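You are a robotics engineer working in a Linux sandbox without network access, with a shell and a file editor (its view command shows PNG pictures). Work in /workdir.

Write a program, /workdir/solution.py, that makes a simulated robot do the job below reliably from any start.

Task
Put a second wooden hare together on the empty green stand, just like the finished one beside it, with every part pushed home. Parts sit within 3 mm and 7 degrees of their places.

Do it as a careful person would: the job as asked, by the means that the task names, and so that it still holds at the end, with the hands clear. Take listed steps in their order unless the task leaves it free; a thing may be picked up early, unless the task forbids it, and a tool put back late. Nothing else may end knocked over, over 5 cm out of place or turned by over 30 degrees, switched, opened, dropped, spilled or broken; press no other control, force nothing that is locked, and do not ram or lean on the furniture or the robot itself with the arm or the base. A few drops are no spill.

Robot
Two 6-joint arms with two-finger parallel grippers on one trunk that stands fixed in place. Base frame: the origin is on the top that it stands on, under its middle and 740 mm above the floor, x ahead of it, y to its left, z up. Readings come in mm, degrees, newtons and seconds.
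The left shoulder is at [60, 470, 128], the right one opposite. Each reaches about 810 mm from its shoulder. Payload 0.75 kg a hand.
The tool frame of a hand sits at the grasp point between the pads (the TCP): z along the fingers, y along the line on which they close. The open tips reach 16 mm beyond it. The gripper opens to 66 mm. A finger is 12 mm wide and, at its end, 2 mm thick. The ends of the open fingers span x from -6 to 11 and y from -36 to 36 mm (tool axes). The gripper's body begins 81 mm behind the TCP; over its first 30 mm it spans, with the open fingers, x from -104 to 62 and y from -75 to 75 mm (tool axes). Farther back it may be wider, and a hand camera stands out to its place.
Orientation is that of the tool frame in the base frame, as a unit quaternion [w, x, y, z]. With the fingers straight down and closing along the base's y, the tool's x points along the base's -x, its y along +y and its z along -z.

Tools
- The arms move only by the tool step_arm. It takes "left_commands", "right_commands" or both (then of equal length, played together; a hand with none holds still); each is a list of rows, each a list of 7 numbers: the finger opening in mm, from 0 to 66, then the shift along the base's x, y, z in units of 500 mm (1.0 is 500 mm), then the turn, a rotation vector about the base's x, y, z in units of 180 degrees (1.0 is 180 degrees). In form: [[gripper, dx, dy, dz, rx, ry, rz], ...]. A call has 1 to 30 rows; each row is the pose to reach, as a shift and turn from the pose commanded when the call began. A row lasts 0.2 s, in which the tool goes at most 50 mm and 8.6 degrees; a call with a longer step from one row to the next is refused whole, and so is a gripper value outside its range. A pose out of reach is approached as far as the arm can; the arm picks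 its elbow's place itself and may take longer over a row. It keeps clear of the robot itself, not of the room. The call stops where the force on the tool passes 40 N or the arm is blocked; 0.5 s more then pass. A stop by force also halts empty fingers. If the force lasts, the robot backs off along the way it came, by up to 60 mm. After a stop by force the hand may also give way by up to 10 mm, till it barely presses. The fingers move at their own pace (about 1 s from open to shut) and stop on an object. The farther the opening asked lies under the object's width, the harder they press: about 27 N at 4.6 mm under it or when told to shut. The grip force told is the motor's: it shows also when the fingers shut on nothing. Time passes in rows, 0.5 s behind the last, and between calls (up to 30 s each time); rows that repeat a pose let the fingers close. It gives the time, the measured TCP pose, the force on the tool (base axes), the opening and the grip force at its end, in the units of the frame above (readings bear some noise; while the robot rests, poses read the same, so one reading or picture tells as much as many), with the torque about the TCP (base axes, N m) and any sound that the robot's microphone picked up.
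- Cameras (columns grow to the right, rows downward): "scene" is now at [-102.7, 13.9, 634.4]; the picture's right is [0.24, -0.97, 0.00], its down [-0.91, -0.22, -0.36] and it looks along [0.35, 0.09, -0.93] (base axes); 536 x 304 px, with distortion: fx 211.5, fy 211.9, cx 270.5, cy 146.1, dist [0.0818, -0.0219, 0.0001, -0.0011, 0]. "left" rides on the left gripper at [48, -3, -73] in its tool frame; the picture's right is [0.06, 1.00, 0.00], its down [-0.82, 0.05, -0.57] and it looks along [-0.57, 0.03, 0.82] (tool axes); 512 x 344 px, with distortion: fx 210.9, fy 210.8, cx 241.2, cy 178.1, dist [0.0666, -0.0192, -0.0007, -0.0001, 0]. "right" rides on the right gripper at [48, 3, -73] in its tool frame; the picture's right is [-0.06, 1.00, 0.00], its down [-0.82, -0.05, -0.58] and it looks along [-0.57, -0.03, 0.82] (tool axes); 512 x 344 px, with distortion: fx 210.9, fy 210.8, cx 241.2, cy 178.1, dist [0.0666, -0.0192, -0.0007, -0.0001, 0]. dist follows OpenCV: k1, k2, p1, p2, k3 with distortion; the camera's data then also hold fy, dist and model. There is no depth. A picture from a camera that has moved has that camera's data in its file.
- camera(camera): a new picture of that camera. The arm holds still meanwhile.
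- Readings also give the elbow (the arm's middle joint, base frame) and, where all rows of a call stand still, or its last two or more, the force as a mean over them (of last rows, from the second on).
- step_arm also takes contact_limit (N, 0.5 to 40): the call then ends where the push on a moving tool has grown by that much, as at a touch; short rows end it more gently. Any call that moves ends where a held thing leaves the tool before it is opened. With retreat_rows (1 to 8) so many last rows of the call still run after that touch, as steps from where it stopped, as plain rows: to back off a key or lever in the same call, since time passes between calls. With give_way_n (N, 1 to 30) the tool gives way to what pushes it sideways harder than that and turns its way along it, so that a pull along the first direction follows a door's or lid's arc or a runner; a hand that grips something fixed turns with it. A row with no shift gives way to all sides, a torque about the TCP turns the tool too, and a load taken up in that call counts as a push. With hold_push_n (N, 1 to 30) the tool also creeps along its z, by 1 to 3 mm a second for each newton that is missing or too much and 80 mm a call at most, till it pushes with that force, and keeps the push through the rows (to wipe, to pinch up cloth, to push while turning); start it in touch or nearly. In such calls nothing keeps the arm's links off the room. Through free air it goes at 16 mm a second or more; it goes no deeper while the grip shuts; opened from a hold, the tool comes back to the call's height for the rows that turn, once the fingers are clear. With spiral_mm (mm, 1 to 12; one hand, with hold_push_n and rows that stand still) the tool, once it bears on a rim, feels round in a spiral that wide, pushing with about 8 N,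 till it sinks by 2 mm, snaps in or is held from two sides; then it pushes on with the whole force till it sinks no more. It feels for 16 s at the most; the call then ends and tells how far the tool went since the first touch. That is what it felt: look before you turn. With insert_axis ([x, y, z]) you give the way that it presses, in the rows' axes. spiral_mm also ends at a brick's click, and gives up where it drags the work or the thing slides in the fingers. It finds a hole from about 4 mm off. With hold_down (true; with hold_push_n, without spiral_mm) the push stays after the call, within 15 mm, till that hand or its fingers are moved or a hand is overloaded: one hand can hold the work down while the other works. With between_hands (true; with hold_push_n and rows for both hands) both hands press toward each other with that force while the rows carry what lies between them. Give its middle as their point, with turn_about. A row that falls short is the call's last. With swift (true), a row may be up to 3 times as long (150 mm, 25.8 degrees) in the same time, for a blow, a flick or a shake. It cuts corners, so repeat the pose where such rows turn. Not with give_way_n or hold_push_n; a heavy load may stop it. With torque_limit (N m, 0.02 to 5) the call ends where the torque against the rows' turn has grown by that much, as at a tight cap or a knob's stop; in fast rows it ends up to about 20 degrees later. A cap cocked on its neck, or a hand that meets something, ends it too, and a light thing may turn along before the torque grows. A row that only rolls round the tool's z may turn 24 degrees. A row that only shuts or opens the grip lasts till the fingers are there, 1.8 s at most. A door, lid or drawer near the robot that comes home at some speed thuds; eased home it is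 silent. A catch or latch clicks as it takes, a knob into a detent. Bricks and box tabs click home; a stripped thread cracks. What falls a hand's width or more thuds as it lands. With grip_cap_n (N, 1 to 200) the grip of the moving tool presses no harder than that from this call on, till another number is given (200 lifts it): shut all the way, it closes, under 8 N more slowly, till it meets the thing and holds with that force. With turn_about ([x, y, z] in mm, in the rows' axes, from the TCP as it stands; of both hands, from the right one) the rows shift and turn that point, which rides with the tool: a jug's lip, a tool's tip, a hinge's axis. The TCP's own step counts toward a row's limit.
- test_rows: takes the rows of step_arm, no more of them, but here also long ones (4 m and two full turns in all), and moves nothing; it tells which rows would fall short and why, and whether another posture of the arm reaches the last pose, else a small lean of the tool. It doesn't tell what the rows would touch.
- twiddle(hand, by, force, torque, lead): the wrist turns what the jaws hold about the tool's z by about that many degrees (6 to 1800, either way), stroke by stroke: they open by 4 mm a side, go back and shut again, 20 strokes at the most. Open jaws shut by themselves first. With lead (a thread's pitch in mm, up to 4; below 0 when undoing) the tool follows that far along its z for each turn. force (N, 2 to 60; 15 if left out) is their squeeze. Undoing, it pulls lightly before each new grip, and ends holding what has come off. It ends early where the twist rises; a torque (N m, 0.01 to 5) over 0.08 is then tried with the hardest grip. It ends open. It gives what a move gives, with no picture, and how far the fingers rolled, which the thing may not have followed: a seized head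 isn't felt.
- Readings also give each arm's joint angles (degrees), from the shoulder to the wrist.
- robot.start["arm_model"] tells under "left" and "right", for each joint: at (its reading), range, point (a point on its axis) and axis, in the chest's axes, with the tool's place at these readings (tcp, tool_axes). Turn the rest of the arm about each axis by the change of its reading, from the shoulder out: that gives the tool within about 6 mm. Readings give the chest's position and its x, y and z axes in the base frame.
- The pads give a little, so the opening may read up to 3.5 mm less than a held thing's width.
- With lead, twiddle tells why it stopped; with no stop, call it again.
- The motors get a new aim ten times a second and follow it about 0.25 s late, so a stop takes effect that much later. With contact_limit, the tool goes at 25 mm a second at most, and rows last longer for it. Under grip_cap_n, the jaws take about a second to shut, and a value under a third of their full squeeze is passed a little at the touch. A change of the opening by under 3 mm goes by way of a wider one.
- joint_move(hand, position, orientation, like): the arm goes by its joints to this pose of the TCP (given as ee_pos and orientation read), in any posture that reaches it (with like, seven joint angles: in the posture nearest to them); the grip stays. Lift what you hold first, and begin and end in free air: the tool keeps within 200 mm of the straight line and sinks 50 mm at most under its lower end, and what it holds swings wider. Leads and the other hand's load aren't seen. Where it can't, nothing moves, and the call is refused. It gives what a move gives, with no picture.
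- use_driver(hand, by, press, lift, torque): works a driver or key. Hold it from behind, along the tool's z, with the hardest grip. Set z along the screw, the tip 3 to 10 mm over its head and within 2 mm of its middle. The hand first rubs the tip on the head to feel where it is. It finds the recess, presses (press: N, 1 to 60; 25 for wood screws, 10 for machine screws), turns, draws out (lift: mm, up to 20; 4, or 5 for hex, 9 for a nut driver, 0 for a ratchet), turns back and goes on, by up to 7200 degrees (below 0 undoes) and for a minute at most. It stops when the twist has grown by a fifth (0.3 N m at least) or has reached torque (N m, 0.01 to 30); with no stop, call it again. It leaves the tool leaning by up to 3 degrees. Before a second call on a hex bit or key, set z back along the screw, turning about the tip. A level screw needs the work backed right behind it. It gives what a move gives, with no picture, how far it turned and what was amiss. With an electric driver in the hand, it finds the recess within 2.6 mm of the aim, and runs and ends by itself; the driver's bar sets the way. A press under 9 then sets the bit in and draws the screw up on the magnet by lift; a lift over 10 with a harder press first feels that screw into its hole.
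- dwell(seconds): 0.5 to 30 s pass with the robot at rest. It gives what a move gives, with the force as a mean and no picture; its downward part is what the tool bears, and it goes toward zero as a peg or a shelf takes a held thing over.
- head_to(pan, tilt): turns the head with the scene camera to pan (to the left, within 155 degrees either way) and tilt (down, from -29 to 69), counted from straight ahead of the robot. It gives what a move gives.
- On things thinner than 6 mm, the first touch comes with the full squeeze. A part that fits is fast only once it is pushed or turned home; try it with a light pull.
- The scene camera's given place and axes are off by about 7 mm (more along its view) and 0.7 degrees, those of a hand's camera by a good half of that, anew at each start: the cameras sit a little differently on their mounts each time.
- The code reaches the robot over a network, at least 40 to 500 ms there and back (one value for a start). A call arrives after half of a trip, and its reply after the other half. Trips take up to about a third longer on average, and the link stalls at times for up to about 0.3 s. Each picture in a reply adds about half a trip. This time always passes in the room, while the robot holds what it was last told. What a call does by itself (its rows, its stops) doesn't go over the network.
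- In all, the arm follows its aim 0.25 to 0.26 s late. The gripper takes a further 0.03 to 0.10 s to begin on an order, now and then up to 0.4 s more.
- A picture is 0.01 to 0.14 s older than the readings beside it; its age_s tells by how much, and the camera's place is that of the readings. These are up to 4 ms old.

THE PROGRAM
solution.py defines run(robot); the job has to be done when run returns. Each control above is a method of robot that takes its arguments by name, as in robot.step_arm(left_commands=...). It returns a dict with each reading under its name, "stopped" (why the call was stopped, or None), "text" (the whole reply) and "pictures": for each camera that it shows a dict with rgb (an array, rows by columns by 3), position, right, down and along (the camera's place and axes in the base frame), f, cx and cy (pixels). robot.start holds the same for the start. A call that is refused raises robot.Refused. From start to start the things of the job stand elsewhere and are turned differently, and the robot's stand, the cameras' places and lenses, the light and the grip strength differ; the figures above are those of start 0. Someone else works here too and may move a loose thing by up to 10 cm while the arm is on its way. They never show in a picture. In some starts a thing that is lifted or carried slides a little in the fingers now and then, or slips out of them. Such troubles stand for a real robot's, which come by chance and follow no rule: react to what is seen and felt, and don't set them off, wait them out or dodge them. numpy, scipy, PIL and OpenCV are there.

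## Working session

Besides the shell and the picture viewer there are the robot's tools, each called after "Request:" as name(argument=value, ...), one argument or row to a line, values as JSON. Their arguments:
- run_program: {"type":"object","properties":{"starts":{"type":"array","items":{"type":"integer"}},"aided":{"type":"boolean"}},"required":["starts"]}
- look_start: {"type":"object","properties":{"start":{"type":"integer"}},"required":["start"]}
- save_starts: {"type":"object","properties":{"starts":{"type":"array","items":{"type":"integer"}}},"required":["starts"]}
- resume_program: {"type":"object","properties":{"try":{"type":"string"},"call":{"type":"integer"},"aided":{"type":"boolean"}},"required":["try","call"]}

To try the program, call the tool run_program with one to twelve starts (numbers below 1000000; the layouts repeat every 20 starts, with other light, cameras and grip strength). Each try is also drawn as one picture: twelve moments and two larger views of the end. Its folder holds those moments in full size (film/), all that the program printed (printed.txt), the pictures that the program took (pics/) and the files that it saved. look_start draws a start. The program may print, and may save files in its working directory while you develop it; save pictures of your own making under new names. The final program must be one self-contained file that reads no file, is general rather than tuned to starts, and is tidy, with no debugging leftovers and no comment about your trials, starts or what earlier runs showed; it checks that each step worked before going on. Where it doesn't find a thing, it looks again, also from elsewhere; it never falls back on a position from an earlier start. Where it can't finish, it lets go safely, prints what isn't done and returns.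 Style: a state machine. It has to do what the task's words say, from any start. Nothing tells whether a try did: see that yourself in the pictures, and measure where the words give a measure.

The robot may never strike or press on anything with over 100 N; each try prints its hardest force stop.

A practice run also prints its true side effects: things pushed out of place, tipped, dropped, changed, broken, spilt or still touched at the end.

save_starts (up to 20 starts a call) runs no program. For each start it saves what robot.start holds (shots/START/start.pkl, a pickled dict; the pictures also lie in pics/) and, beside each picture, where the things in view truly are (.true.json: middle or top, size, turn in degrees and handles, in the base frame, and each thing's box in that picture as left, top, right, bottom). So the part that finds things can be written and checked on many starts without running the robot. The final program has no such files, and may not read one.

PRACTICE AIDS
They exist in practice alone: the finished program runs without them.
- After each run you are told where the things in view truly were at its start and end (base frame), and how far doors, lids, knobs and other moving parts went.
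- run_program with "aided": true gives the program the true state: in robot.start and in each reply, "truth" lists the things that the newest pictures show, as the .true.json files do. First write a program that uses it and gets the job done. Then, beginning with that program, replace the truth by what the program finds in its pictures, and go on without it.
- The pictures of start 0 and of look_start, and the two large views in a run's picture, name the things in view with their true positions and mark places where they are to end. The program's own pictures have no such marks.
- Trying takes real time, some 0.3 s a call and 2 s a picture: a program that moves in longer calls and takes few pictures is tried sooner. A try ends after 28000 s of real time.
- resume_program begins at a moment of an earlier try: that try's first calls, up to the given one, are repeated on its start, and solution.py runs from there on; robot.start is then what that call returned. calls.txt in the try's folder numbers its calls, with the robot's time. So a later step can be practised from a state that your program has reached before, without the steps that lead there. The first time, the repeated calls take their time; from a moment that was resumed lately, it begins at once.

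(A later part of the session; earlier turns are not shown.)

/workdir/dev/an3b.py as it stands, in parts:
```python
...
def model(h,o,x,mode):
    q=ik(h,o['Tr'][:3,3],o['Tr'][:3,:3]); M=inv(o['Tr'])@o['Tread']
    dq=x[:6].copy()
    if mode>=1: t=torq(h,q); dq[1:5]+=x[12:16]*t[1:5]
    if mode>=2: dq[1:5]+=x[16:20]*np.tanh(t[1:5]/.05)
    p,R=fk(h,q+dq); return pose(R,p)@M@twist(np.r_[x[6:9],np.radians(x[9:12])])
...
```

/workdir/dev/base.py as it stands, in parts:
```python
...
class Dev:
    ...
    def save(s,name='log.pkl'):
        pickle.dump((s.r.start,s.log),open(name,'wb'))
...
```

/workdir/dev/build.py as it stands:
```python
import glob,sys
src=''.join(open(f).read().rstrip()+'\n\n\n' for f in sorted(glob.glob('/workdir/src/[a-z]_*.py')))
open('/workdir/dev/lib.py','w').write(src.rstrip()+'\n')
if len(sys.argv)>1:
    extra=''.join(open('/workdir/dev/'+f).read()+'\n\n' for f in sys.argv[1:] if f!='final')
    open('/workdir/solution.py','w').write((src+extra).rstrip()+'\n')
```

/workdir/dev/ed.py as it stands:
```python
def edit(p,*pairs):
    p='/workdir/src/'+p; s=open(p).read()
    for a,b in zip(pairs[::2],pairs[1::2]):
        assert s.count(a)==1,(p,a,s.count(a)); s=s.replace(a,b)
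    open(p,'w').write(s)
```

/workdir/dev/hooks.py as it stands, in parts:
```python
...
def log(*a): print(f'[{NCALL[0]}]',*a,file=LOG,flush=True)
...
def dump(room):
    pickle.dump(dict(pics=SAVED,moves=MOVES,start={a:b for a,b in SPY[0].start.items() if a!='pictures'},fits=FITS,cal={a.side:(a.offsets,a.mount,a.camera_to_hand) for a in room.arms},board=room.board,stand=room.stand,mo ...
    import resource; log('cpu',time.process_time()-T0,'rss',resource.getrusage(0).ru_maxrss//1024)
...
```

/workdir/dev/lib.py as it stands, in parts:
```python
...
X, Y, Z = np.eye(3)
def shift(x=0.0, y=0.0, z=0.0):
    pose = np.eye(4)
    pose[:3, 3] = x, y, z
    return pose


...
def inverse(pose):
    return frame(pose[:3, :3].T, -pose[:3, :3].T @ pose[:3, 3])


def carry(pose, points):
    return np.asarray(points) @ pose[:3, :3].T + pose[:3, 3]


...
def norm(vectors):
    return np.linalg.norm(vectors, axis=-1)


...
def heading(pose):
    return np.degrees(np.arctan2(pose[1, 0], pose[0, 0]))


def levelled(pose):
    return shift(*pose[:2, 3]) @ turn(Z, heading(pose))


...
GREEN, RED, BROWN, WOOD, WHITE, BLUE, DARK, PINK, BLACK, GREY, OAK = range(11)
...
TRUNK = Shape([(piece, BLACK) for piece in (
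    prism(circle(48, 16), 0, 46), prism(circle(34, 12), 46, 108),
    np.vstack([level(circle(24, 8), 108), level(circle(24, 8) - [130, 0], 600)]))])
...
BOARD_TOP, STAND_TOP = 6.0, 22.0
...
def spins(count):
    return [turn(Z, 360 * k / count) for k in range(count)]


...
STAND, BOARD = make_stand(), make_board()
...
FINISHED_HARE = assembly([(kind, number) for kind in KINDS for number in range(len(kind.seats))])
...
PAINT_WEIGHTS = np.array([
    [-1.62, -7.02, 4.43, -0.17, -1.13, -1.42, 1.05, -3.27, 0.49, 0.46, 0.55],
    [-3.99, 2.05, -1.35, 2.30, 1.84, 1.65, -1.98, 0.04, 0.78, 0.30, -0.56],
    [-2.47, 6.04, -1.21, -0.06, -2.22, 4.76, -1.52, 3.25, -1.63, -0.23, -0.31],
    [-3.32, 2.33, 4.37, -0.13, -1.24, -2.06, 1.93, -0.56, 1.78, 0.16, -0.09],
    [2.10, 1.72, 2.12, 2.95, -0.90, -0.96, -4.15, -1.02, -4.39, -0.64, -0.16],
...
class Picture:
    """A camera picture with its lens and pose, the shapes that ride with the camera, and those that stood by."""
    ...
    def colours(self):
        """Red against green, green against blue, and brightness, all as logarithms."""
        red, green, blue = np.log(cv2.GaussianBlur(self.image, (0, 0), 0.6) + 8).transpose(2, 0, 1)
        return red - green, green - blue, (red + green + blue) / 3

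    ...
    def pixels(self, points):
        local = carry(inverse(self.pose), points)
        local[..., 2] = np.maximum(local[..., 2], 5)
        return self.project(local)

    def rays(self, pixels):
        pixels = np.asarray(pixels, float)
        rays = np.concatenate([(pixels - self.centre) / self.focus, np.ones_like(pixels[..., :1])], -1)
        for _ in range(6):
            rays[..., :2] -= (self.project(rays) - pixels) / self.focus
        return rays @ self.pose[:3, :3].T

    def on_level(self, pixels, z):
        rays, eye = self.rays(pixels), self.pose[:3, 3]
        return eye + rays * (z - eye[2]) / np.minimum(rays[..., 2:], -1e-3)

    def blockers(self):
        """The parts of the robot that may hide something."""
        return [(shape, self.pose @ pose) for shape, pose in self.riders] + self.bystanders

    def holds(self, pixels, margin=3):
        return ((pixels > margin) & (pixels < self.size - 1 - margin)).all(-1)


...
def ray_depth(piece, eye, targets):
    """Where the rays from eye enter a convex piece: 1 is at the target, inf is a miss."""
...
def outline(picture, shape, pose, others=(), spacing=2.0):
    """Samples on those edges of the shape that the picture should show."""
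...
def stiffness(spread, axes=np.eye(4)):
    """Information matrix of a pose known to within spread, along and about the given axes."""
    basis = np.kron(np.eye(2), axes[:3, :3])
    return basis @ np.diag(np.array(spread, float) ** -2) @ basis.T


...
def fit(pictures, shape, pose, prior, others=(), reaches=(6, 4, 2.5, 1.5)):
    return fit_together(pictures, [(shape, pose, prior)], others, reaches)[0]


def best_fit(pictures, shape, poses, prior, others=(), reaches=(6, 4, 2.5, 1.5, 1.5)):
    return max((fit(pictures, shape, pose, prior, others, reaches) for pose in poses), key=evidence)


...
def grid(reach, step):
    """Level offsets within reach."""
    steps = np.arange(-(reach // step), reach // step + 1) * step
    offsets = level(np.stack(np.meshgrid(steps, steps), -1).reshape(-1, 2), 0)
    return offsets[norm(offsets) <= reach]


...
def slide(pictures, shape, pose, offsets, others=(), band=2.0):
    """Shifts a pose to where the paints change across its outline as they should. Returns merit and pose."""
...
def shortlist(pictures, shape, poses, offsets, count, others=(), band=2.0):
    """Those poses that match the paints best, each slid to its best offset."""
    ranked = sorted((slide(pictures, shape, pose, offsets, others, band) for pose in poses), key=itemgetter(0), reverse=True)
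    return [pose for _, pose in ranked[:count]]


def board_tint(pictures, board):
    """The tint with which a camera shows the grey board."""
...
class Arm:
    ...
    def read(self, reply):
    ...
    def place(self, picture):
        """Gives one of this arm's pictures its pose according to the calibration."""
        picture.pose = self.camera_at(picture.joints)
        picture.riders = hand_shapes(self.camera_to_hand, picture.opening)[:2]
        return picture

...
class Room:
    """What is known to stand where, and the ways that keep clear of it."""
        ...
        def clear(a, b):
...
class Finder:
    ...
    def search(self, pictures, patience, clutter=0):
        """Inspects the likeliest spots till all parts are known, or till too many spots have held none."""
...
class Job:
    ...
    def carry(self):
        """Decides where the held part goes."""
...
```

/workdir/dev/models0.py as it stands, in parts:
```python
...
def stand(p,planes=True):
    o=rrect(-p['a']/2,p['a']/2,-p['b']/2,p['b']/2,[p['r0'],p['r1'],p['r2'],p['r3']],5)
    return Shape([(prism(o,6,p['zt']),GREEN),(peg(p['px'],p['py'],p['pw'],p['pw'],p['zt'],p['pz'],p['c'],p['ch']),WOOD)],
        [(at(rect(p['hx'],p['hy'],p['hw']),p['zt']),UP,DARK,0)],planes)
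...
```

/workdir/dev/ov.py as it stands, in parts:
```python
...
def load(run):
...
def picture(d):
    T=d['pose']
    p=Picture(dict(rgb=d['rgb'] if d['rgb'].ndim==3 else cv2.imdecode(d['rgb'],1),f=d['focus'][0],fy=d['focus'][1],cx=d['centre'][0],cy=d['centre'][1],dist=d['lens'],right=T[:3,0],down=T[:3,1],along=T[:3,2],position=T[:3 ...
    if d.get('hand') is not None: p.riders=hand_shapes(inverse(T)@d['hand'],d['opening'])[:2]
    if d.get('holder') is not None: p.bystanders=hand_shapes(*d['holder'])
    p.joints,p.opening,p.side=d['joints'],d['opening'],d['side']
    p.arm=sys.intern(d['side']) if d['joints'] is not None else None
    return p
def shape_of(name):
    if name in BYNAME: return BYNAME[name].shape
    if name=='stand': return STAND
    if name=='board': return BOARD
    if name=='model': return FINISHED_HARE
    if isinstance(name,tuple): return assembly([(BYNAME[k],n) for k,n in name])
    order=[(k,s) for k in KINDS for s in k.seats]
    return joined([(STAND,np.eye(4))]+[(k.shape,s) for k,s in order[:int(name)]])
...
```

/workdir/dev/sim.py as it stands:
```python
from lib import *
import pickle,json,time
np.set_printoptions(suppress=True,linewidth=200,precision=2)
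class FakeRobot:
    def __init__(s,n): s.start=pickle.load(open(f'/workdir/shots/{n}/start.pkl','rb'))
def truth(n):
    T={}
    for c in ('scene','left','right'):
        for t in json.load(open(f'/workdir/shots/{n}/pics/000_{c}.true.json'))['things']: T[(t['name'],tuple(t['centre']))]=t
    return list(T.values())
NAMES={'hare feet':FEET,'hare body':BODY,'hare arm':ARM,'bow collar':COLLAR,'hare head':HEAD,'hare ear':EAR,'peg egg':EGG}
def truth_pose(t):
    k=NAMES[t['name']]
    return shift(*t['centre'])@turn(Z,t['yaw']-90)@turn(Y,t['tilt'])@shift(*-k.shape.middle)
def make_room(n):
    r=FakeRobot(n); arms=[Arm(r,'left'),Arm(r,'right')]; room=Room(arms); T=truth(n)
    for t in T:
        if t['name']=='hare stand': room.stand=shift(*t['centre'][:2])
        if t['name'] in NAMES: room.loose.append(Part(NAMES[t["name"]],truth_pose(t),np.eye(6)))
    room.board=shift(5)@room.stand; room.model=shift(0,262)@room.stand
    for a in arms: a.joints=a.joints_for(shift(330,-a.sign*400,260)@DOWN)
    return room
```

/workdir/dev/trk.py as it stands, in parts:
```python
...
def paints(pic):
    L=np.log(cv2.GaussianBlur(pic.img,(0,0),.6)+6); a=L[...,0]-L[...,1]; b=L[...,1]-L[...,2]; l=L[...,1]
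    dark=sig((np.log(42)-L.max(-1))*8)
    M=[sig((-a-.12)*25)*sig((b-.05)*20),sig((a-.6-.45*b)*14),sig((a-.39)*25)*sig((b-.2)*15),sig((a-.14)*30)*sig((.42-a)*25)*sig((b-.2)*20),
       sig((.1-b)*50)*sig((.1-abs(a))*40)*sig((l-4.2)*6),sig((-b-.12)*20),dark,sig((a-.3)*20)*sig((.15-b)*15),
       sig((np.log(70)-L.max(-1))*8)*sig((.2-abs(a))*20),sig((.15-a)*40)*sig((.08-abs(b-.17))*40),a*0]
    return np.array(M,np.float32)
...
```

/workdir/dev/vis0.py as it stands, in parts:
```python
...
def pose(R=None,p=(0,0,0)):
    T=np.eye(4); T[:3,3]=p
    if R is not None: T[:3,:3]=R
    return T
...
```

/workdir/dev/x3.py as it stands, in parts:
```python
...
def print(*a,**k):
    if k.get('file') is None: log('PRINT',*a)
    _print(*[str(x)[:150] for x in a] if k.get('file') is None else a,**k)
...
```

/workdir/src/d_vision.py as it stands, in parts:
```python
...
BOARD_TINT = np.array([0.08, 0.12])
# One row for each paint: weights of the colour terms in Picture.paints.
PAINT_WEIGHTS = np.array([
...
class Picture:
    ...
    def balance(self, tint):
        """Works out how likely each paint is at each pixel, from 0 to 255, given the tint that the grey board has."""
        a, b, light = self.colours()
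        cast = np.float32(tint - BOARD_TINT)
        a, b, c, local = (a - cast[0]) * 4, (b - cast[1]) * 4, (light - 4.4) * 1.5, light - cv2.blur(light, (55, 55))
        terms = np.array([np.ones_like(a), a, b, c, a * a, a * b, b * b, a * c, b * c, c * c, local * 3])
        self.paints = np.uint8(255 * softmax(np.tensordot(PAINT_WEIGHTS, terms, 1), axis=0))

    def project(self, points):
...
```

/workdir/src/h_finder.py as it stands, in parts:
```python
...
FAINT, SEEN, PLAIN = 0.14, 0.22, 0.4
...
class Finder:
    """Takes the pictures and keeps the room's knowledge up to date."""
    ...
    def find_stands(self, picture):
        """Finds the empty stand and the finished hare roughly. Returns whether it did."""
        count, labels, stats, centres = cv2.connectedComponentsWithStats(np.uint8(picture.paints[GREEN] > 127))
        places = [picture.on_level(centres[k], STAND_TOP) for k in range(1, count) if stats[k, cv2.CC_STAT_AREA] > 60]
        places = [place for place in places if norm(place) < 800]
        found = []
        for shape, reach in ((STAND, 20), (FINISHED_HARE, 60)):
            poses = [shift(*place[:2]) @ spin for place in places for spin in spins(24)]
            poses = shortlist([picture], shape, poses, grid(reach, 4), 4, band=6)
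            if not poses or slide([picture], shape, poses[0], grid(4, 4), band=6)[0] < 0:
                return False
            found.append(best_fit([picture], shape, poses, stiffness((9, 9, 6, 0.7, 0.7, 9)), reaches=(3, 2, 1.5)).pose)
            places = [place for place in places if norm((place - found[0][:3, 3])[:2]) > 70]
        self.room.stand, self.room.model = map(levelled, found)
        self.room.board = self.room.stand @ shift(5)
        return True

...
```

```bash
cd /workdir/dev; export OMP_NUM_THREADS=1; python build.py; cat > fs1.py <<'E'
from ov import *
D=pickle.load(open('/workdir/runs/020_start20/dump.pkl','rb'))
d=D['pics'][2]; print(d['side']); p=picture(d)
im=np.hstack([p.image[:,:,::-1].astype(np.uint8),cv2.cvtColor(p.paints[GREEN],cv2.COLOR_GRAY2BGR)])
im2=np.hstack([cv2.cvtColor(p.paints[k],cv2.COLOR_GRAY2BGR) for k in (BROWN,GREY)])
cv2.imwrite('/workdir/v/a.png',cv2.resize(np.vstack([im,im2]),None,fx=1.3,fy=1.3))
count, labels, stats, centres = cv2.connectedComponentsWithStats(np.uint8(p.paints[GREEN] > 127))
print([(stats[k,4],centres[k]) for k in range(1,count) if stats[k,4]>10])
places = [p.on_level(centres[k], STAND_TOP) for k in range(1, count) if stats[k, cv2.CC_STAT_AREA] > 60]
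for shape, reach in ((STAND, 20), (FINISHED_HARE, 60)):
    poses = [shift(*place[:2]) @ spin for place in places for spin in spins(24)]
    poses = shortlist([p], shape, poses, grid(reach, 4), 4, band=6)
    print([(round(slide([p],shape,q,grid(4,4),band=6)[0]),np.round(q[:2,3]),round(heading(q))) for q in poses])
E
python fs1.py
```

```text
scene
[(np.int32(11), array([180.27, 121.73])), (np.int32(12), array([196.33, 121.92])), (np.int32(45), array([251.  , 128.58])), (np.int32(41), array([264.12, 132.32])), (np.int32(17), array([165.71, 135.82])), (np.int32(15), array([278., 143.])), (np.int32(19), array([258.79, 145.42]))]
[]
[]
```

View /workdir/v/a.png

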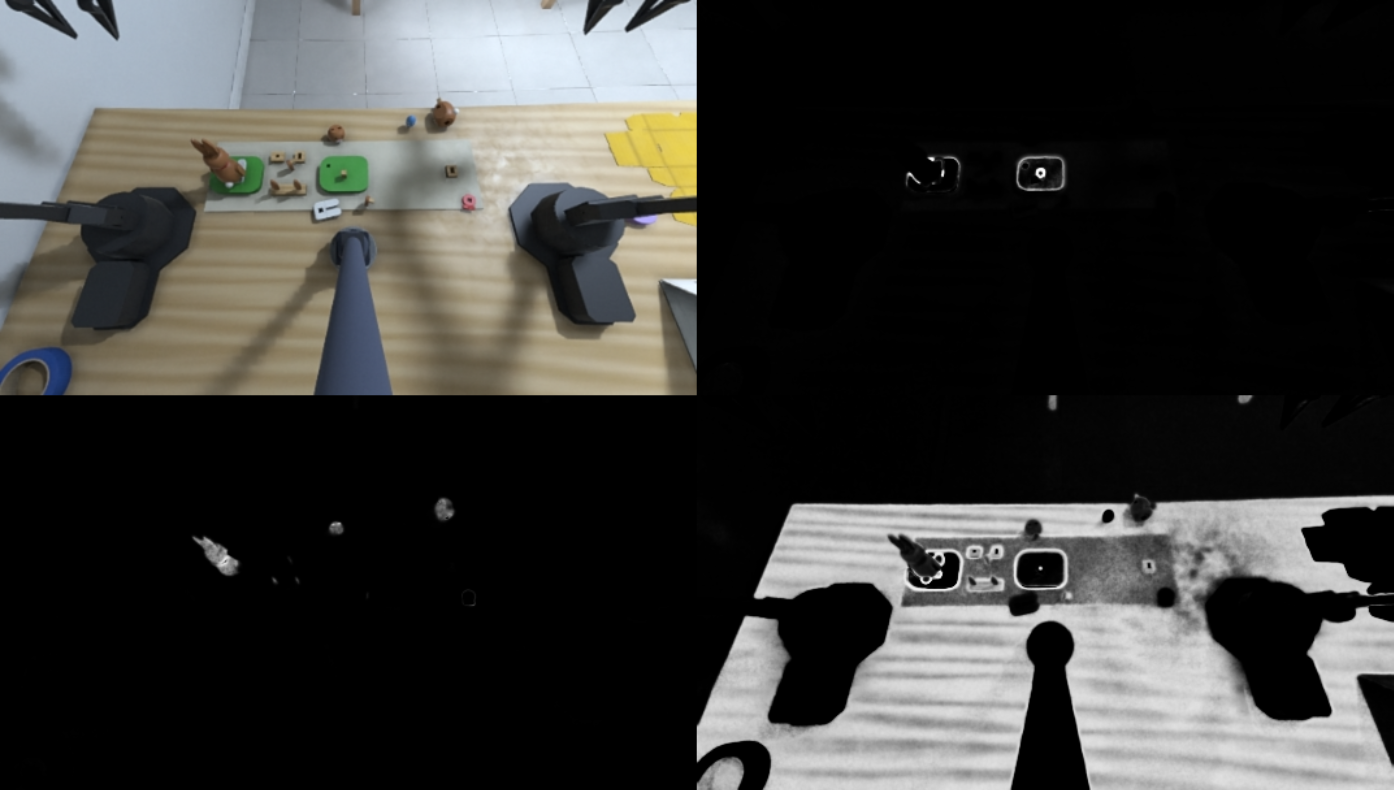

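```bash
cd /workdir/dev; cat pt1.py pt2.py; ls ../runs/*/dump.pkl | wc -l; du -sh ../runs; df -h /workdir | tail -1
```

```text
from ov import *
from id1 import RUNS
R=pickle.load(open(sys.argv[1],'rb')); rng=np.random.default_rng(0); out=[]
def feats(img):
    lg=np.log(cv2.GaussianBlur(img,(0,0),.6)+8); L=lg.mean(2)
    return np.dstack([lg[...,0]-lg[...,1],lg[...,1]-lg[...,2],L,L-cv2.GaussianBlur(L,(0,0),4),L-cv2.blur(L,(55,55))])
def at(F,px):
    u,v=px.round().clip(0,[F.shape[1]-1,F.shape[0]-1]).astype(int).T; return F[v,u]
def ground(p,D,px):
    G=p.on_level(px,5); on=(np.abs(carry(inverse(D['board']),G)[:,:2])<[95,330]).all(1)
    return np.where(on|(G[:,0]>470),9,10)
for ri,run in enumerate(RUNS):
    D=load(run); mine=[r for r in R if r['run']==run and r['score']>.17 and (run,r['name']) not in (('014_start40','body'),)]
    things=[(shape_of(r['name']),r['pose']) for r in mine]+[(STAND,D['stand']),(FINISHED_HARE,D['model'])]
    wb={}
    for side in ('left','right'):
        S=[]
        for i in D['survey']:
            if D['pics'][i]['side']==side:
                p=picture(D['pics'][i]); P=carry(D['board'],np.c_[rng.uniform(-85,85,300),rng.uniform(-320,-70,300),np.full(300,6)]); px=p.pixels(P); px=px[p.holds(px)&(px[:,1]<150)]
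                S.append(at(feats(p.image),px))
        wb[side]=np.median(np.vstack(S),0)
    print(run,wb['left'][:3],wb['right'][:3])
    for r in mine+[dict(name='stand',pose=D['stand'],idx=D['survey'][::3])]:
        sh=shape_of(r['name'])
        for i in r['idx']:
            p=picture(D['pics'][i]); F=feats(p.image); others=[t for t in things if t[1] is not r['pose']]
            f=fit([p],sh,r['pose'],stiffness((1,1,1,.5,.5,.5)),others,(2.5,1.5))
            if f.score<.12: continue
            o=outline(p,sh,f.pose,others,1.5)
            if not len(o.points): continue
            d=rng.uniform(1.2,2.6,len(o.points))[:,None]; d[np.isin(o.inner,(DARK,PINK))]=1.2
            for lab,px in ((o.inner,o.pixels-d*o.normals),(np.where(o.outer<0,ground(p,D,o.pixels+d*o.normals),o.outer),o.pixels+d*o.normals)):
                out.append(np.c_[at(F,px),np.tile(wb[p.side][:2],(len(lab),1)),lab,np.full(len(lab),ri),np.zeros(len(lab))])
            px=rng.uniform([0,0],[512,344],(150,2)); G=p.on_level(px,0); eye=p.pose[:3,3]; lab=ground(p,D,px)
            for s,T in things+p.riders:
                b=inverse(T); hit=np.min([entry(pc,carry(b,eye),carry(b,G)) for pc in s.pieces],0)<1
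                lab[hit]=BLACK if s.pieces[0].paint==BLACK else -1
            ok=(lab>=0)&((lab==BLACK)|((np.abs(G[:,1])<340)&(G[:,0]>-20)&(G[:,0]<460)))
            out.append(np.c_[at(F,px),np.tile(wb[p.side][:2],(150,1)),lab,np.full(150,ri),np.ones(150)][ok])
A=np.vstack(out); np.save('paint.npy',A); print(np.bincount(A[:,7].astype(int)))
import numpy as np
from scipy.optimize import minimize
np.set_printoptions(suppress=True,linewidth=200,precision=2)
A=np.load('paint.npy'); A=A[np.random.default_rng(0).permutation(len(A))[:120000]]; y=A[:,7].astype(int); run=A[:,8]
W=(np.bincount(y)**-.5)[y]; W/=W.mean(); Y=np.eye(11)[y]
def soft(z): e=np.exp(z-z.max(1,keepdims=True)); return e/e.sum(1,keepdims=True)
def train(F,m,H=0):
    n=F.shape[1]; Fm,Ym,Wm=F[m],Y[m],W[m,None]/W[m].sum()
    def un(w): return (w[:n*H].reshape(n,H),w[n*H:].reshape(H+n,11)) if H else (None,w.reshape(n,11))
    def fw(w,F):
        a,b=un(w); G=np.c_[F,np.tanh(F@a)] if H else F; return G,soft(G@b)
    def loss(w):
        a,b=un(w); G,P=fw(w,Fm); d=(P-Ym)*Wm; gb=G.T@d
        g=np.r_[(Fm.T@((d@b[n:].T)*(1-G[:,n:]**2))).ravel(),gb.ravel()] if H else gb.ravel()
        return -(Wm*Ym*np.log(P+1e-9)).sum()+2e-5*w@w,g+4e-5*w
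    w=minimize(loss,np.random.default_rng(0).normal(size=n*H+(H+n)*11)*.3,jac=True,method='L-BFGS-B',options=dict(maxiter=300)).x
    return w,fw(w,F)[1]
def design(kind,wb):
    a,b=(A[:,0]-wb*(A[:,5]-.08))*4,(A[:,1]-wb*(A[:,6]-.12))*4; L=(A[:,2]-4.4)*1.5; d4,d16=A[:,3]*4,A[:,4]*3; one=np.ones(len(a))
    return {'lin':[one,a,b,L],'quad':[one,a,b,L,a*a,a*b,b*b,a*L,b*L,L*L],'lin5':[one,a,b,L,d4,d16],'q+16':[one,a,b,L,a*a,a*b,b*b,a*L,b*L,L*L,d16],'q+both':[one,a,b,L,a*a,a*b,b*b,a*L,b*L,L*L,d4,d16]}[kind]

F=np.array(design('q+16',1)).T; w,P=train(F,run>-1); p=P[np.arange(len(y)),y]; print(np.array([p[y==k].mean() for k in range(11)]))
T=w.reshape(-1,11).T; T=T-T.mean(0)
txt='PAINT_WEIGHTS = np.array([\n'+''.join('    ['+', '.join(f'{v:.2f}' for v in row)+'],\n' for row in T)[:-2]+'], np.float32)\n'
s=open('/workdir/src/d_vision.py').read(); i=s.index('PAINT_WEIGHTS = '); j=s.index('np.float32)\n',i)+12
open('/workdir/src/d_vision.py','w').write(s[:i]+txt+s[j:])
52
3.8G	../runs
/dev/vda        252G  5.2G   76G   7% /
```

```bash
cd /workdir/dev; export OMP_NUM_THREADS=1; cat > col1.py <<'E'
from sim import *
import glob,re
rows=[]
for f in sorted(glob.glob('/workdir/runs/0[12]*/pics/000_scene.json')):
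    s=int(re.search(r'start(\d+)',f)[1])
    if s in [r[0] for r in rows]: continue
    J=json.load(open(f)); J['rgb']=cv2.imread(f[:-4]+'png')[:,:,::-1]
    if 'f' not in J: print(J.keys()); break
    p=Picture(J); room=make_room(s%20)
    a,b,L=p.colours()
    m=(a<-.15)&(b>.15); px=p.pixels(carry(room.stand,grid(70,3)+[0,0,22])).astype(int); u,v=px.T; k=m[v,u]
    px2=p.pixels(carry(room.board,grid(40,5)+[0,-170,6])).astype(int).T
    t=board_tint([p],room.board)
    rows.append((s,)); print(s,'green',np.median(p.image[v,u][k],0),np.round([np.median(c[v,u][k]) for c in (a,b,L)],2),'P',np.median(p.paints[GREEN][v,u][k]),'board',np.median(p.image[px2[1],px2[0]],0),t)
E
python col1.py 2>&1 | tail -60
```

```text
14 green [49. 81. 38.] [-0.45  0.65  4.12] P 250.0 board [98. 85. 73.] [0.11 0.15]
17 green [ 89. 138.  70.] [-0.4   0.61  4.64] P 254.0 board [202. 178. 154.] [0.12 0.14]
19 green [ 94. 147.  77.] [-0.42  0.6   4.71] P 254.0 board [213. 193. 168.] [0.1  0.14]
2 green [ 76. 134.  69.] [-0.52  0.6   4.58] P 233.0 board [194. 185. 172.] [0.05 0.08]
7 green [ 81. 145.  59.] [-0.53  0.81  4.58] P 254.0 board [87. 78. 65.] [0.13 0.16]
9 green [ 58. 102.  48.] [-0.52  0.68  4.3 ] P 232.0 board [165. 155. 139.] [0.06 0.12]
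21 green [ 69. 120.  48.] [-0.51  0.82  4.41] P 253.0 board [148. 130. 107.] [0.12 0.19]
22 green [ 67. 118.  56.] [-0.51  0.68  4.44] P 248.0 board [167. 153. 139.] [0.08 0.11]
23 green [46. 85. 37.] [-0.52  0.7   4.11] P 153.0 board [147. 136. 117.] [0.07 0.13]
24 green [ 68. 114.  52.] [-0.48  0.7   4.41] P 253.0 board [189. 170. 144.] [0.1  0.16]
Traceback (most recent call last):
  File "/workdir/dev/col1.py", line 9, in <module>
    p=Picture(J); room=make_room(s%20)
                       ~~~~~~~~~^^^^^^
  File "/workdir/dev/sim.py", line 20, in make_room
    room.board=shift(5)@room.stand; room.model=shift(0,262)@room.stand
               ~~~~~~~~^~~~~~~~~~~
ValueError: matmul: Input operand 1 does not have enough dimensions (has 0, gufunc core with signature (n?,k),(k,m?)->(n?,m?) requires 1)
```

```bash
cd /workdir/dev; export OMP_NUM_THREADS=1; cat > pt3.py <<'E'
from ov import *
rng=np.random.default_rng(0)
def feats(p,tint):
    a,b,L=p.colours(); return np.dstack([a-(tint[0]-.08),b-(tint[1]-.12),L,L-cv2.blur(L,(55,55))])
def at(F,px):
    u,v=px.round().clip(0,[F.shape[1]-1,F.shape[0]-1]).astype(int).T; return F[v,u]
def ground(p,D,px):
    G=p.on_level(px,5); B=np.abs(carry(inverse(D['board']),G)[:,:2])-[95,330]; m=B.max(1)
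    lab=np.where(m<-8,9,np.where((m>8)&(G[:,0]<390)&(G[:,0]>-100)&(np.abs(G[:,1])<350),10,-1))
    return np.where(G[:,0]>520,9,lab)
def cast(p,things,px):
    eye=p.pose[:3,3]; G=eye+p.rays(px)*2000; best=np.full(len(px),np.inf); lab=np.full(len(px),-1)
    for s,T in things:
        b=inverse(T)
        for pc in s.pieces:
            d=ray_depth(pc,carry(b,eye),carry(b,G)); k=d<best; best[k]=d[k]; lab[k]=pc.paint
    return lab
out=[]
for run in sys.argv[2:]:
    try: D=load(run)
    except Exception as e: print(run,'skip',e); continue
    if D.get('board') is None or 'fits' not in D: continue
    ri=int(run.split('start')[1])+1000*int(run[:3]); n0=len(out)
    per={}
    for f in D['fits']:
        if f['pose'] is not None and f['pics'] and f['score']>.3 and f['tag'] in('id','loose','hare','judge','held'):
            for i in f['pics']: per.setdefault(i,{})[str(f['name'])]=f
    idx=[i for i in per if any(f['tag'] in('id',) for f in per[i].values())]
    rest=[i for i in per if i not in idx]; idx+=list(rng.permutation(rest)[:28])
    jobs=[(i,[(shape_of(f['name']),f['pose']) for f in per[i].values()]) for i in idx]
    stand0=D['board']@shift(-5)
    jobs+=[(i,[(FINISHED_HARE,D['model'])]) for i,d in enumerate(D['pics'][:45]) if i>3 and (d['side']=='scene' or i%2)]
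    for i,things in jobs:
        d=D['pics'][i]; p=picture(d); F=feats(p,d['tint']); sc=d['side']=='scene'
        placed=[]
        for sh,T in things:
            f=fit([p],sh,T,stiffness((2,2,2,.5,.5,.5)),[t for t in things if t[0] is not sh],(2.5,1.5))
            if f.score>(.15 if sc else .25) and f.count>30: placed.append((sh,f.pose))
        for sh,T in placed:
            o=outline(p,sh,T,placed,3)
            if len(o.points)<5: continue
            dd=rng.uniform(1.2,2.6,len(o.points))[:,None]; dd[np.isin(o.inner,(DARK,PINK))]=1.2
            k=rng.permutation(len(dd))[:150]
            for lab,px in ((o.inner,o.pixels-dd*o.normals),(np.where(o.outer<0,-1,o.outer),o.pixels+dd*o.normals)):
                out.append(np.c_[at(F,px),lab,np.full(len(lab),ri),np.full(len(lab),sc),np.zeros(len(lab))][k])
            uv=p.pixels(carry(T,sh.points)); px=rng.uniform(uv.min(0)-6,uv.max(0)+6,(200,2)); px=px[p.holds(px)]
            if not len(px): continue
            allt=placed+p.blockers()+[(BOARD,D['board'])]
            L=[cast(p,allt,px+e) for e in ((0,0),(2,0),(-2,0),(0,2),(0,-2))]; lab=np.where((np.array(L)==L[0]).all(0),L[0],-2)
            lab=np.where((lab==-1)|(lab==GREY),ground(p,D,px),lab)
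            out.append(np.c_[at(F,px),lab,np.full(len(lab),ri),np.full(len(lab),sc),np.ones(len(lab))])
        px=rng.uniform([0,0],p.size,(400 if sc else 60,2)); lab=cast(p,placed+p.blockers()+[(STAND,stand0),(FINISHED_HARE,D['model']),(TRUNK,np.eye(4))],px)
        own=cast(p,p.riders[:1],px)==BLACK
        lab=np.where(own,BLACK,np.where(lab==-1,ground(p,D,px),-1))
        if sc: lab[p.on_level(px,0)[:,0]>390]=-1
        out.append(np.c_[at(F,px),lab,np.full(len(lab),ri),np.full(len(lab),sc),np.full(len(lab),2)])
    print(run,sum(map(len,out[n0:])),flush=True)
A=np.vstack(out); A=A[A[:,4]>=0]; np.save(sys.argv[1],A.astype(np.float32)); print(np.bincount(A[:,4].astype(int)))
E
R=($(ls -d ../runs/0{16,17,19,20}_start*/dump.pkl | cut -d/ -f3)); echo ${#R[@]}; (python pt3.py pa.npy ${R[@]:0:12} > pa.log 2>&1 &) ; time python pt3.py pb.npy ${R[@]:12} > pb.log 2>&1; sleep 20; cat pa.log pb.log | cut -c1-150
```

```text
22
016_start14 41707
016_start15 37318
016_start7 38972
016_start9 35238
019_start29 36644
019_start34 40268
019_start35 40622
019_start39 43032
[44106  6901 43182 11084 30038 21850  4167   738 12794 26730 14239]
020_start21 37822
020_start23 31992
020_start25 35787
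020_start26 35629
020_start28 36558
020_start30 33754
020_start32 38820
020_start36 35661
020_start38 37172
[43511 11600 42804 10939 31680 19578  4909   751 12040 23036 18076]
real	1m7.823s
user	1m4.874s
sys	0m1.610s
```

```bash
cd /workdir/dev; export OMP_NUM_THREADS=2; cat > pt4.py <<'E'
import numpy as np,sys
from scipy.optimize import minimize
np.set_printoptions(suppress=True,linewidth=200,precision=2)
rng=np.random.default_rng(0)
O=np.load('paint.npy'); O=np.c_[O[:,0]-O[:,5]+.08,O[:,1]-O[:,6]+.12,O[:,2],O[:,4],O[:,7],O[:,8],0*O[:,8],O[:,9]]
A=np.vstack([np.load('pa.npy'),np.load('pb.npy'),O[rng.permutation(len(O))[:150000]]])
names='GREEN RED BROWN WOOD WHITE BLUE DARK PINK BLACK GREY OAK'.split()
if 'stats' in sys.argv:
  for k in range(11):
    for sc in (0,1):
        m=(A[:,4]==k)&(A[:,6]==sc)&(A[:,7]>0)
        if m.sum()>30: print(names[k],sc,m.sum(),*[np.percentile(A[m,j],[5,50,95]) for j in range(4)])
  sys.exit()
y=A[:,4].astype(int); cnt=np.bincount(y); pr=cnt[y]**-.5*np.where(A[:,6]==1,2,1); A=A[rng.choice(len(A),160000,p=pr/pr.sum())]; y=A[:,4].astype(int); Y=np.eye(11,dtype=np.float32)[y]
def feat(A,aug):
    n=len(A); s=np.exp(rng.normal(0,.1*aug,n))
    a=.08+(A[:,0]-.08)*s+rng.normal(0,.02*aug,n); b=.12+(A[:,1]-.12)*s+rng.normal(0,.03*aug,n); L=A[:,2]+rng.normal(0,.13*aug,n)
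    return np.c_[np.ones(n),a*4,b*4,(L-4.4)*1.5,A[:,3]*3].astype(np.float32)
F=feat(A,1); F0=feat(A,0)
def soft(z): e=np.exp(z-z.max(1,keepdims=True)); return e/e.sum(1,keepdims=True)
def train(m,H,it=500):
    n=5; Fm,Ym=F[m],Y[m]
    def un(w): w=w.astype(np.float32); return w[:n*H].reshape(n,H),w[n*H:].reshape(H,11)
    def fw(w,F): a,b=un(w); G=np.tanh(F@a); return G,soft(G@b)
    def loss(w):
        a,b=un(w); G,P=fw(w,Fm); d=(P-Ym)/len(P)
        return float(-(Ym*np.log(P+1e-9)).sum(dtype=np.float64)/len(P)+5e-5*w@w),np.r_[(Fm.T@((d@b.T)*(1-G**2))).ravel(),(G.T@d).ravel()]+1e-4*w
    w=minimize(loss,rng.normal(size=n*H+H*11)*.3,jac=True,method='L-BFGS-B',options=dict(maxiter=it)).x
    return un(w),fw(w,F0)[1]
def report(tag,P,m):
    p=P[np.arange(len(y)),y]
    print(tag,np.array([p[m&(y==k)].mean() for k in range(11)]),'nll',-np.log(p[m]+1e-4).mean().round(3))
    print('   worst run',np.array([min([p[q].mean() for r in np.unique(A[m,5]) for q in [m&(y==k)&(A[:,5]==r)] if q.sum()>30] or [0]) for k in range(11)]))
    print('   scene',np.array([p[m&(y==k)&(A[:,6]==1)].mean() if (m&(y==k)&(A[:,6]==1)).any() else 0 for k in range(11)]))
import lib
_,a,b,c,l=F0.T; old=soft(np.c_[_,a,b,c,a*a,a*b,b*b,a*c,b*c,c*c,l]@lib.PAINT_WEIGHTS.T) if lib.PAINT_WEIGHTS.shape==(11,11) else None
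test=A[:,5]>=20026
if 'final' not in sys.argv:
    report('old',old,test)
    for H in (8,11,16): report(H,train(~test,H)[1],test)
else:
    (a,b),P=train(A[:,5]>-1,int(sys.argv[2]),1200); report('all',P,A[:,5]>-1); np.save('mlp.npy',np.c_[a.T,b-b.mean(1,keepdims=True)])
E
python pt4.py stats; time python pt4.py
```

```text
GREEN 0 25947 [-0.58 -0.47 -0.21] [0.29 0.65 0.8 ] [3.58 4.27 4.82] [-0.55 -0.1   0.25]
GREEN 1 553 [-0.57 -0.49 -0.29] [0.4  0.68 0.78] [3.63 4.09 4.63] [-0.71 -0.35 -0.08]
RED 0 7521 [0.5  1.   1.22] [-0.01  0.08  0.25] [3.19 4.04 4.64] [-0.95 -0.23  0.21]
BROWN 0 38569 [0.27 0.4  0.46] [0.14 0.38 0.5 ] [3.52 4.14 4.81] [-0.77 -0.13  0.28]
BROWN 1 628 [0.32 0.41 0.48] [0.29 0.41 0.55] [3.53 4.05 4.55] [-0.94 -0.43  0.03]
WOOD 0 8576 [0.15 0.22 0.31] [0.22 0.33 0.46] [3.79 4.48 5.03] [-0.63 -0.01  0.39]
WHITE 0 11908 [-0.02  0.04  0.08] [-0.    0.02  0.15] [4.04 5.04 5.45] [-0.48  0.29  0.64]
BLUE 0 12379 [-0.38 -0.3  -0.18] [-0.33 -0.27 -0.13] [3.63 4.33 4.95] [-0.57 -0.01  0.43]
BLACK 0 33106 [-0.02  0.08  0.22] [-0.04  0.07  0.25] [3.11 3.68 4.88] [-0.8  -0.18  0.5 ]
GREY 0 57482 [-0.    0.08  0.19] [0.01 0.12 0.36] [4.09 4.92 5.32] [-0.32  0.09  0.5 ]
GREY 1 1478 [0.04 0.08 0.2 ] [0.09 0.12 0.26] [4.28 4.81 5.21] [-0.29  0.17  0.38]
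OAK 0 40564 [0.07 0.19 0.23] [0.06 0.27 0.34] [4.09 4.79 5.23] [-0.27  0.04  0.43]
OAK 1 2216 [0.14 0.19 0.22] [0.16 0.27 0.33] [4.37 4.8  5.2 ] [-0.17  0.05  0.25]
old [0.71 0.74 0.65 0.32 0.29 0.82 0.36 0.63 0.84 0.47 0.44] nll 1.327
   worst run [0.45 0.57 0.57 0.25 0.16 0.75 0.3  0.49 0.63 0.39 0.34]
   scene [0.67 0.22 0.67 0.01 0.1  0.   0.25 0.   0.   0.48 0.5 ]
8 [0.84 0.81 0.71 0.35 0.5  0.84 0.28 0.57 0.69 0.62 0.54] nll 0.738
   worst run [0.78 0.67 0.68 0.29 0.42 0.78 0.22 0.42 0.52 0.5  0.45]
   scene [0.84 0.19 0.7  0.03 0.39 0.   0.28 0.01 0.   0.62 0.6 ]
11 [0.85 0.82 0.71 0.36 0.52 0.84 0.3  0.59 0.72 0.64 0.57] nll 0.711
   worst run [0.79 0.72 0.68 0.3  0.44 0.79 0.27 0.45 0.58 0.52 0.48]
   scene [0.84 0.18 0.72 0.02 0.44 0.   0.24 0.   0.   0.65 0.62]
16 [0.85 0.83 0.72 0.37 0.52 0.84 0.32 0.6  0.72 0.66 0.59] nll 0.695
   worst run [0.79 0.73 0.69 0.31 0.45 0.8  0.28 0.48 0.57 0.54 0.49]
   scene [0.84 0.21 0.73 0.02 0.45 0.   0.26 0.   0.   0.67 0.66]
real	2m7.764s
user	3m54.963s
sys	0m13.844s
```

```bash
cd /workdir/dev; export OMP_NUM_THREADS=2; cp -r ../src src_020; time python pt4.py final 12; cat > pt5.py <<'E'
import numpy as np
T=np.load('mlp.npy')
txt='PAINT_WEIGHTS = np.array([\n'+''.join('    ['+', '.join(f'{v:.2f}' for v in row)+'],\n' for row in T)[:-2]+'], np.float32)\n'
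s=open('/workdir/src/d_vision.py').read(); i=s.index('PAINT_WEIGHTS = '); j=s.index('np.float32)\n',i)+12
open('/workdir/src/d_vision.py','w').write(s[:i]+txt+s[j:])
E
python pt5.py; cat ed.py; python - <<'E'
from ed import edit
edit('d_vision.py','# One row for each paint: weights of the colour terms in Picture.paints.','# A small network that tells paints apart. Each row is a unit: the weights of its five colour terms, then its vote for each paint.',
'''        a, b, c, local = (a - cast[0]) * 4, (b - cast[1]) * 4, (light - 4.4) * 1.5, light - cv2.blur(light, (55, 55))
        terms = np.array([np.ones_like(a), a, b, c, a * a, a * b, b * b, a * c, b * c, c * c, local * 3])
        self.paints = np.uint8(255 * softmax(np.tensordot(PAINT_WEIGHTS, terms, 1), axis=0))
''','''        local = light - cv2.blur(light, (55, 55))
        terms = np.array([np.ones_like(a), (a - cast[0]) * 4, (b - cast[1]) * 4, (light - 4.4) * 1.5, local * 3])
        units = np.tanh(np.tensordot(PAINT_WEIGHTS[:, :5], terms, 1))
        self.paints = np.uint8(255 * softmax(np.tensordot(PAINT_WEIGHTS[:, 5:].T, units, 1), axis=0))
''')
E
python build.py; python fs1.py
```

```text
all [0.86 0.8  0.74 0.38 0.52 0.8  0.37 0.71 0.67 0.63 0.57] nll 0.718
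   worst run [0.79 0.5  0.69 0.31 0.42 0.5  0.19 0.46 0.48 0.51 0.48]
   scene [0.82 0.19 0.73 0.02 0.31 0.   0.22 0.01 0.   0.7  0.67]
def edit(p,*pairs):
    p='/workdir/src/'+p; s=open(p).read()
    for a,b in zip(pairs[::2],pairs[1::2]):
        assert s.count(a)==1,(p,a,s.count(a)); s=s.replace(a,b)
    open(p,'w').write(s)
scene
[(np.int32(732), array([185.99, 136.73])), (np.int32(1100), array([264.  , 133.64]))]
[(18, array([197.,  21.]), 0), (16, array([197.,  21.]), 180), (11, array([194., 289.]), 0), (11, array([201.,  21.]), -15)]
[(15, array([194., 289.]), 0), (6, array([194., 285.]), -15), (4, array([190., 289.]), 15), (-3, array([190., 293.]), 30)]
real	1m35.222s
user	2m57.083s
sys	0m9.612s
```

View /workdir/v/a.png

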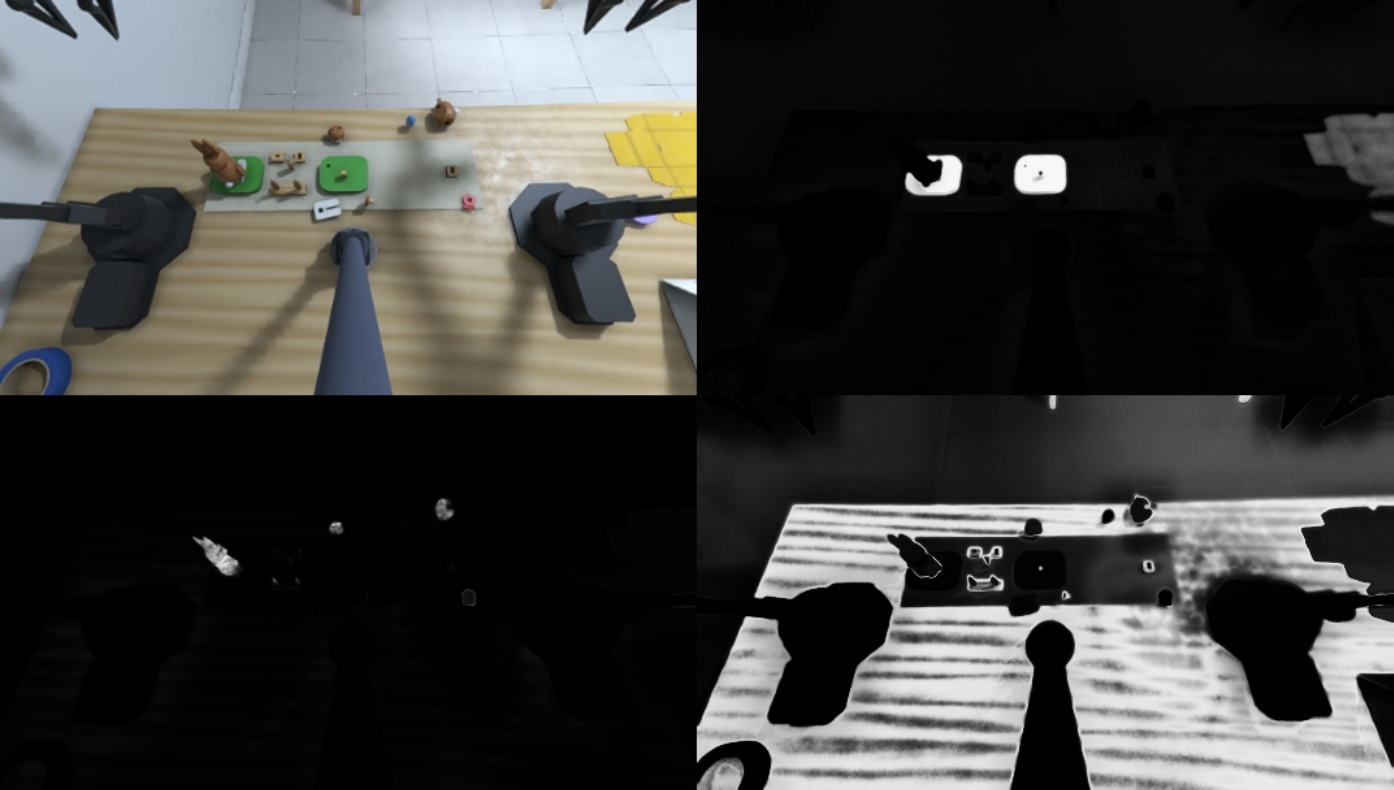

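```bash
cd /workdir/dev; export OMP_NUM_THREADS=1; python - <<'E'
from ed import edit
edit('h_finder.py','''            if not poses or slide([picture], shape, poses[0], grid(4, 4), band=6)[0] < 0:
                return False
            found.append(best_fit([picture], shape, poses, stiffness((9, 9, 6, 0.7, 0.7, 9)), reaches=(3, 2, 1.5)).pose)
            places = [place for place in places if norm((place - found[0][:3, 3])[:2]) > 70]
        self.room.stand, self.room.model = map(levelled, found)
''','''            best = poses and best_fit([picture], shape, poses, stiffness((9, 9, 6, 0.7, 0.7, 9)), reaches=(3, 2, 1.5))
            if not best or best.score < FAINT:
                return False
            found.append(levelled(best.pose))
            places = [place for place in places if norm((place - found[0][:3, 3])[:2]) > 70]
        stand, self.room.model = found
        # From this far off the empty stand looks much the same from either end; it faces as the finished one does.
        self.room.stand = max((stand @ spin for spin in spins(2)), key=lambda pose: pose[:3, 0] @ self.room.model[:3, 0])
''')
E
python build.py; cat > fs2.py <<'E'
from sim import *
import glob,re,lib
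seen=set(); S=[]
_b=lib.best_fit
def bf(*a,**k):
    r=_b(*a,**k); S.append(f'{r.score:.2f}/{r.count} h{heading(r.pose):.0f}'); return r
lib.best_fit=bf
files=sorted(glob.glob('/workdir/runs/0[12]*/pics/000_scene.json'))
for f in files[int(sys.argv[1])::2]:
    s=int(re.search(r'start(\d+)',f)[1])
    g=sorted(glob.glob(f[:-14]+'*_scene.json')); f=g[min(1,len(g)-1)]
    if s in seen or int(f.split('/')[3][:3])<14: continue
    seen.add(s); J=json.load(open(f)); J['rgb']=cv2.imread(f[:-4]+'png')[:,:,::-1]
    room=Room([]); F=Finder(None,room); S.clear(); ok=F.find_stands(Picture(J))
    print(s,ok,S,ok and (np.round(room.stand[:2,3]),round(heading(room.stand)),np.round((room.model-room.stand)[:2,3])))
E
sed -i 's/^import glob,re,lib/import glob,re,lib,sys/' fs2.py; (python fs2.py 0 > a.log 2>&1 &); python fs2.py 1; sleep 3; cat a.log
```

```text
44 True ['0.59/70 h-1', '0.55/156 h-1'] (array([194.,  28.]), -1, array([  3., 265.]))
58 True ['0.72/75 h1', '0.58/179 h2'] (array([244.,  83.]), 1, array([ -1., 264.]))
63 True ['0.77/83 h0', '0.58/181 h0'] (array([192.,  20.]), 0, array([ -1., 262.]))
66 True ['0.71/85 h-1', '0.60/187 h1'] (array([250.,  21.]), -1, array([ -0., 265.]))
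76 True ['0.77/90 h-0', '0.58/209 h0'] (array([239.,  67.]), 0, array([ -1., 262.]))
15 True ['0.75/86 h-0', '0.64/199 h0'] (array([240.,  69.]), 0, array([  2., 264.]))
9 True ['0.70/73 h-1', '0.60/160 h1'] (array([238.,  27.]), -1, array([  3., 261.]))
29 True ['0.58/77 h0', '0.53/170 h-1'] (array([251.,  11.]), 0, array([ -1., 259.]))
35 True ['0.74/68 h1', '0.56/158 h1'] (array([252.,  68.]), 1, array([ -3., 262.]))
39 True ['0.67/72 h0', '0.51/163 h-1'] (array([186.,  70.]), 0, array([  3., 262.]))
21 True ['0.75/68 h0', '0.54/158 h0'] (array([258.,  63.]), 0, array([  1., 263.]))
25 True ['0.68/78 h0', '0.52/167 h-0'] (array([177.,  16.]), 0, array([ -0., 260.]))
28 True ['0.74/86 h1', '0.58/190 h1'] (array([189.,  22.]), 1, array([ -2., 264.]))
32 True ['0.74/77 h0', '0.55/176 h1'] (array([183.,  64.]), 0, array([ -1., 262.]))
38 True ['0.74/66 h0', '0.47/155 h0'] (array([243.,  74.]), 0, array([ -0., 262.]))
40 True ['0.68/68 h-0', '0.54/151 h-0'] (array([196.,  25.]), 0, array([  4., 263.]))
50 True ['0.59/67 h-0', '0.47/150 h1'] (array([198.,  14.]), 0, array([ -6., 265.]))
61 True ['0.72/70 h0', '0.62/159 h0'] (array([240.,  72.]), 0, array([  3., 263.]))
65 True ['0.63/84 h0', '0.48/183 h-0'] (array([194.,  22.]), 0, array([  1., 263.]))
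68 True ['0.73/85 h0', '0.57/187 h0'] (array([199.,   9.]), 0, array([  0., 263.]))
14 True ['0.67/74 h-1', '0.56/156 h-0'] (array([192., -24.]), -1, array([  4., 263.]))
7 True ['0.75/83 h0', '0.57/179 h-0'] (array([221.,  21.]), 0, array([ -1., 261.]))
27 True ['0.73/77 h0', '0.57/171 h0'] (array([251.,  21.]), 0, array([ -1., 262.]))
34 True ['0.73/91 h0', '0.57/187 h-1'] (array([199., -29.]), 0, array([  2., 262.]))
37 True ['0.73/71 h-0', '0.50/163 h-0'] (array([188.,  76.]), 0, array([  3., 264.]))
20 True ['0.48/74 h0', '0.43/166 h1'] (array([197.,  20.]), 0, array([ -4., 267.]))
23 True ['0.71/74 h0', '0.55/159 h-0'] (array([193.,  18.]), 0, array([  3., 262.]))
26 True ['0.72/69 h0', '0.56/150 h-2'] (array([241.,   5.]), 0, array([  3., 262.]))
30 True ['0.71/69 h-0', '0.57/156 h0'] (array([198.,  34.]), 0, array([ -0., 263.]))
36 True ['0.74/67 h1', '0.54/154 h-1'] (array([239.,  57.]), 1, array([ -1., 260.]))
```

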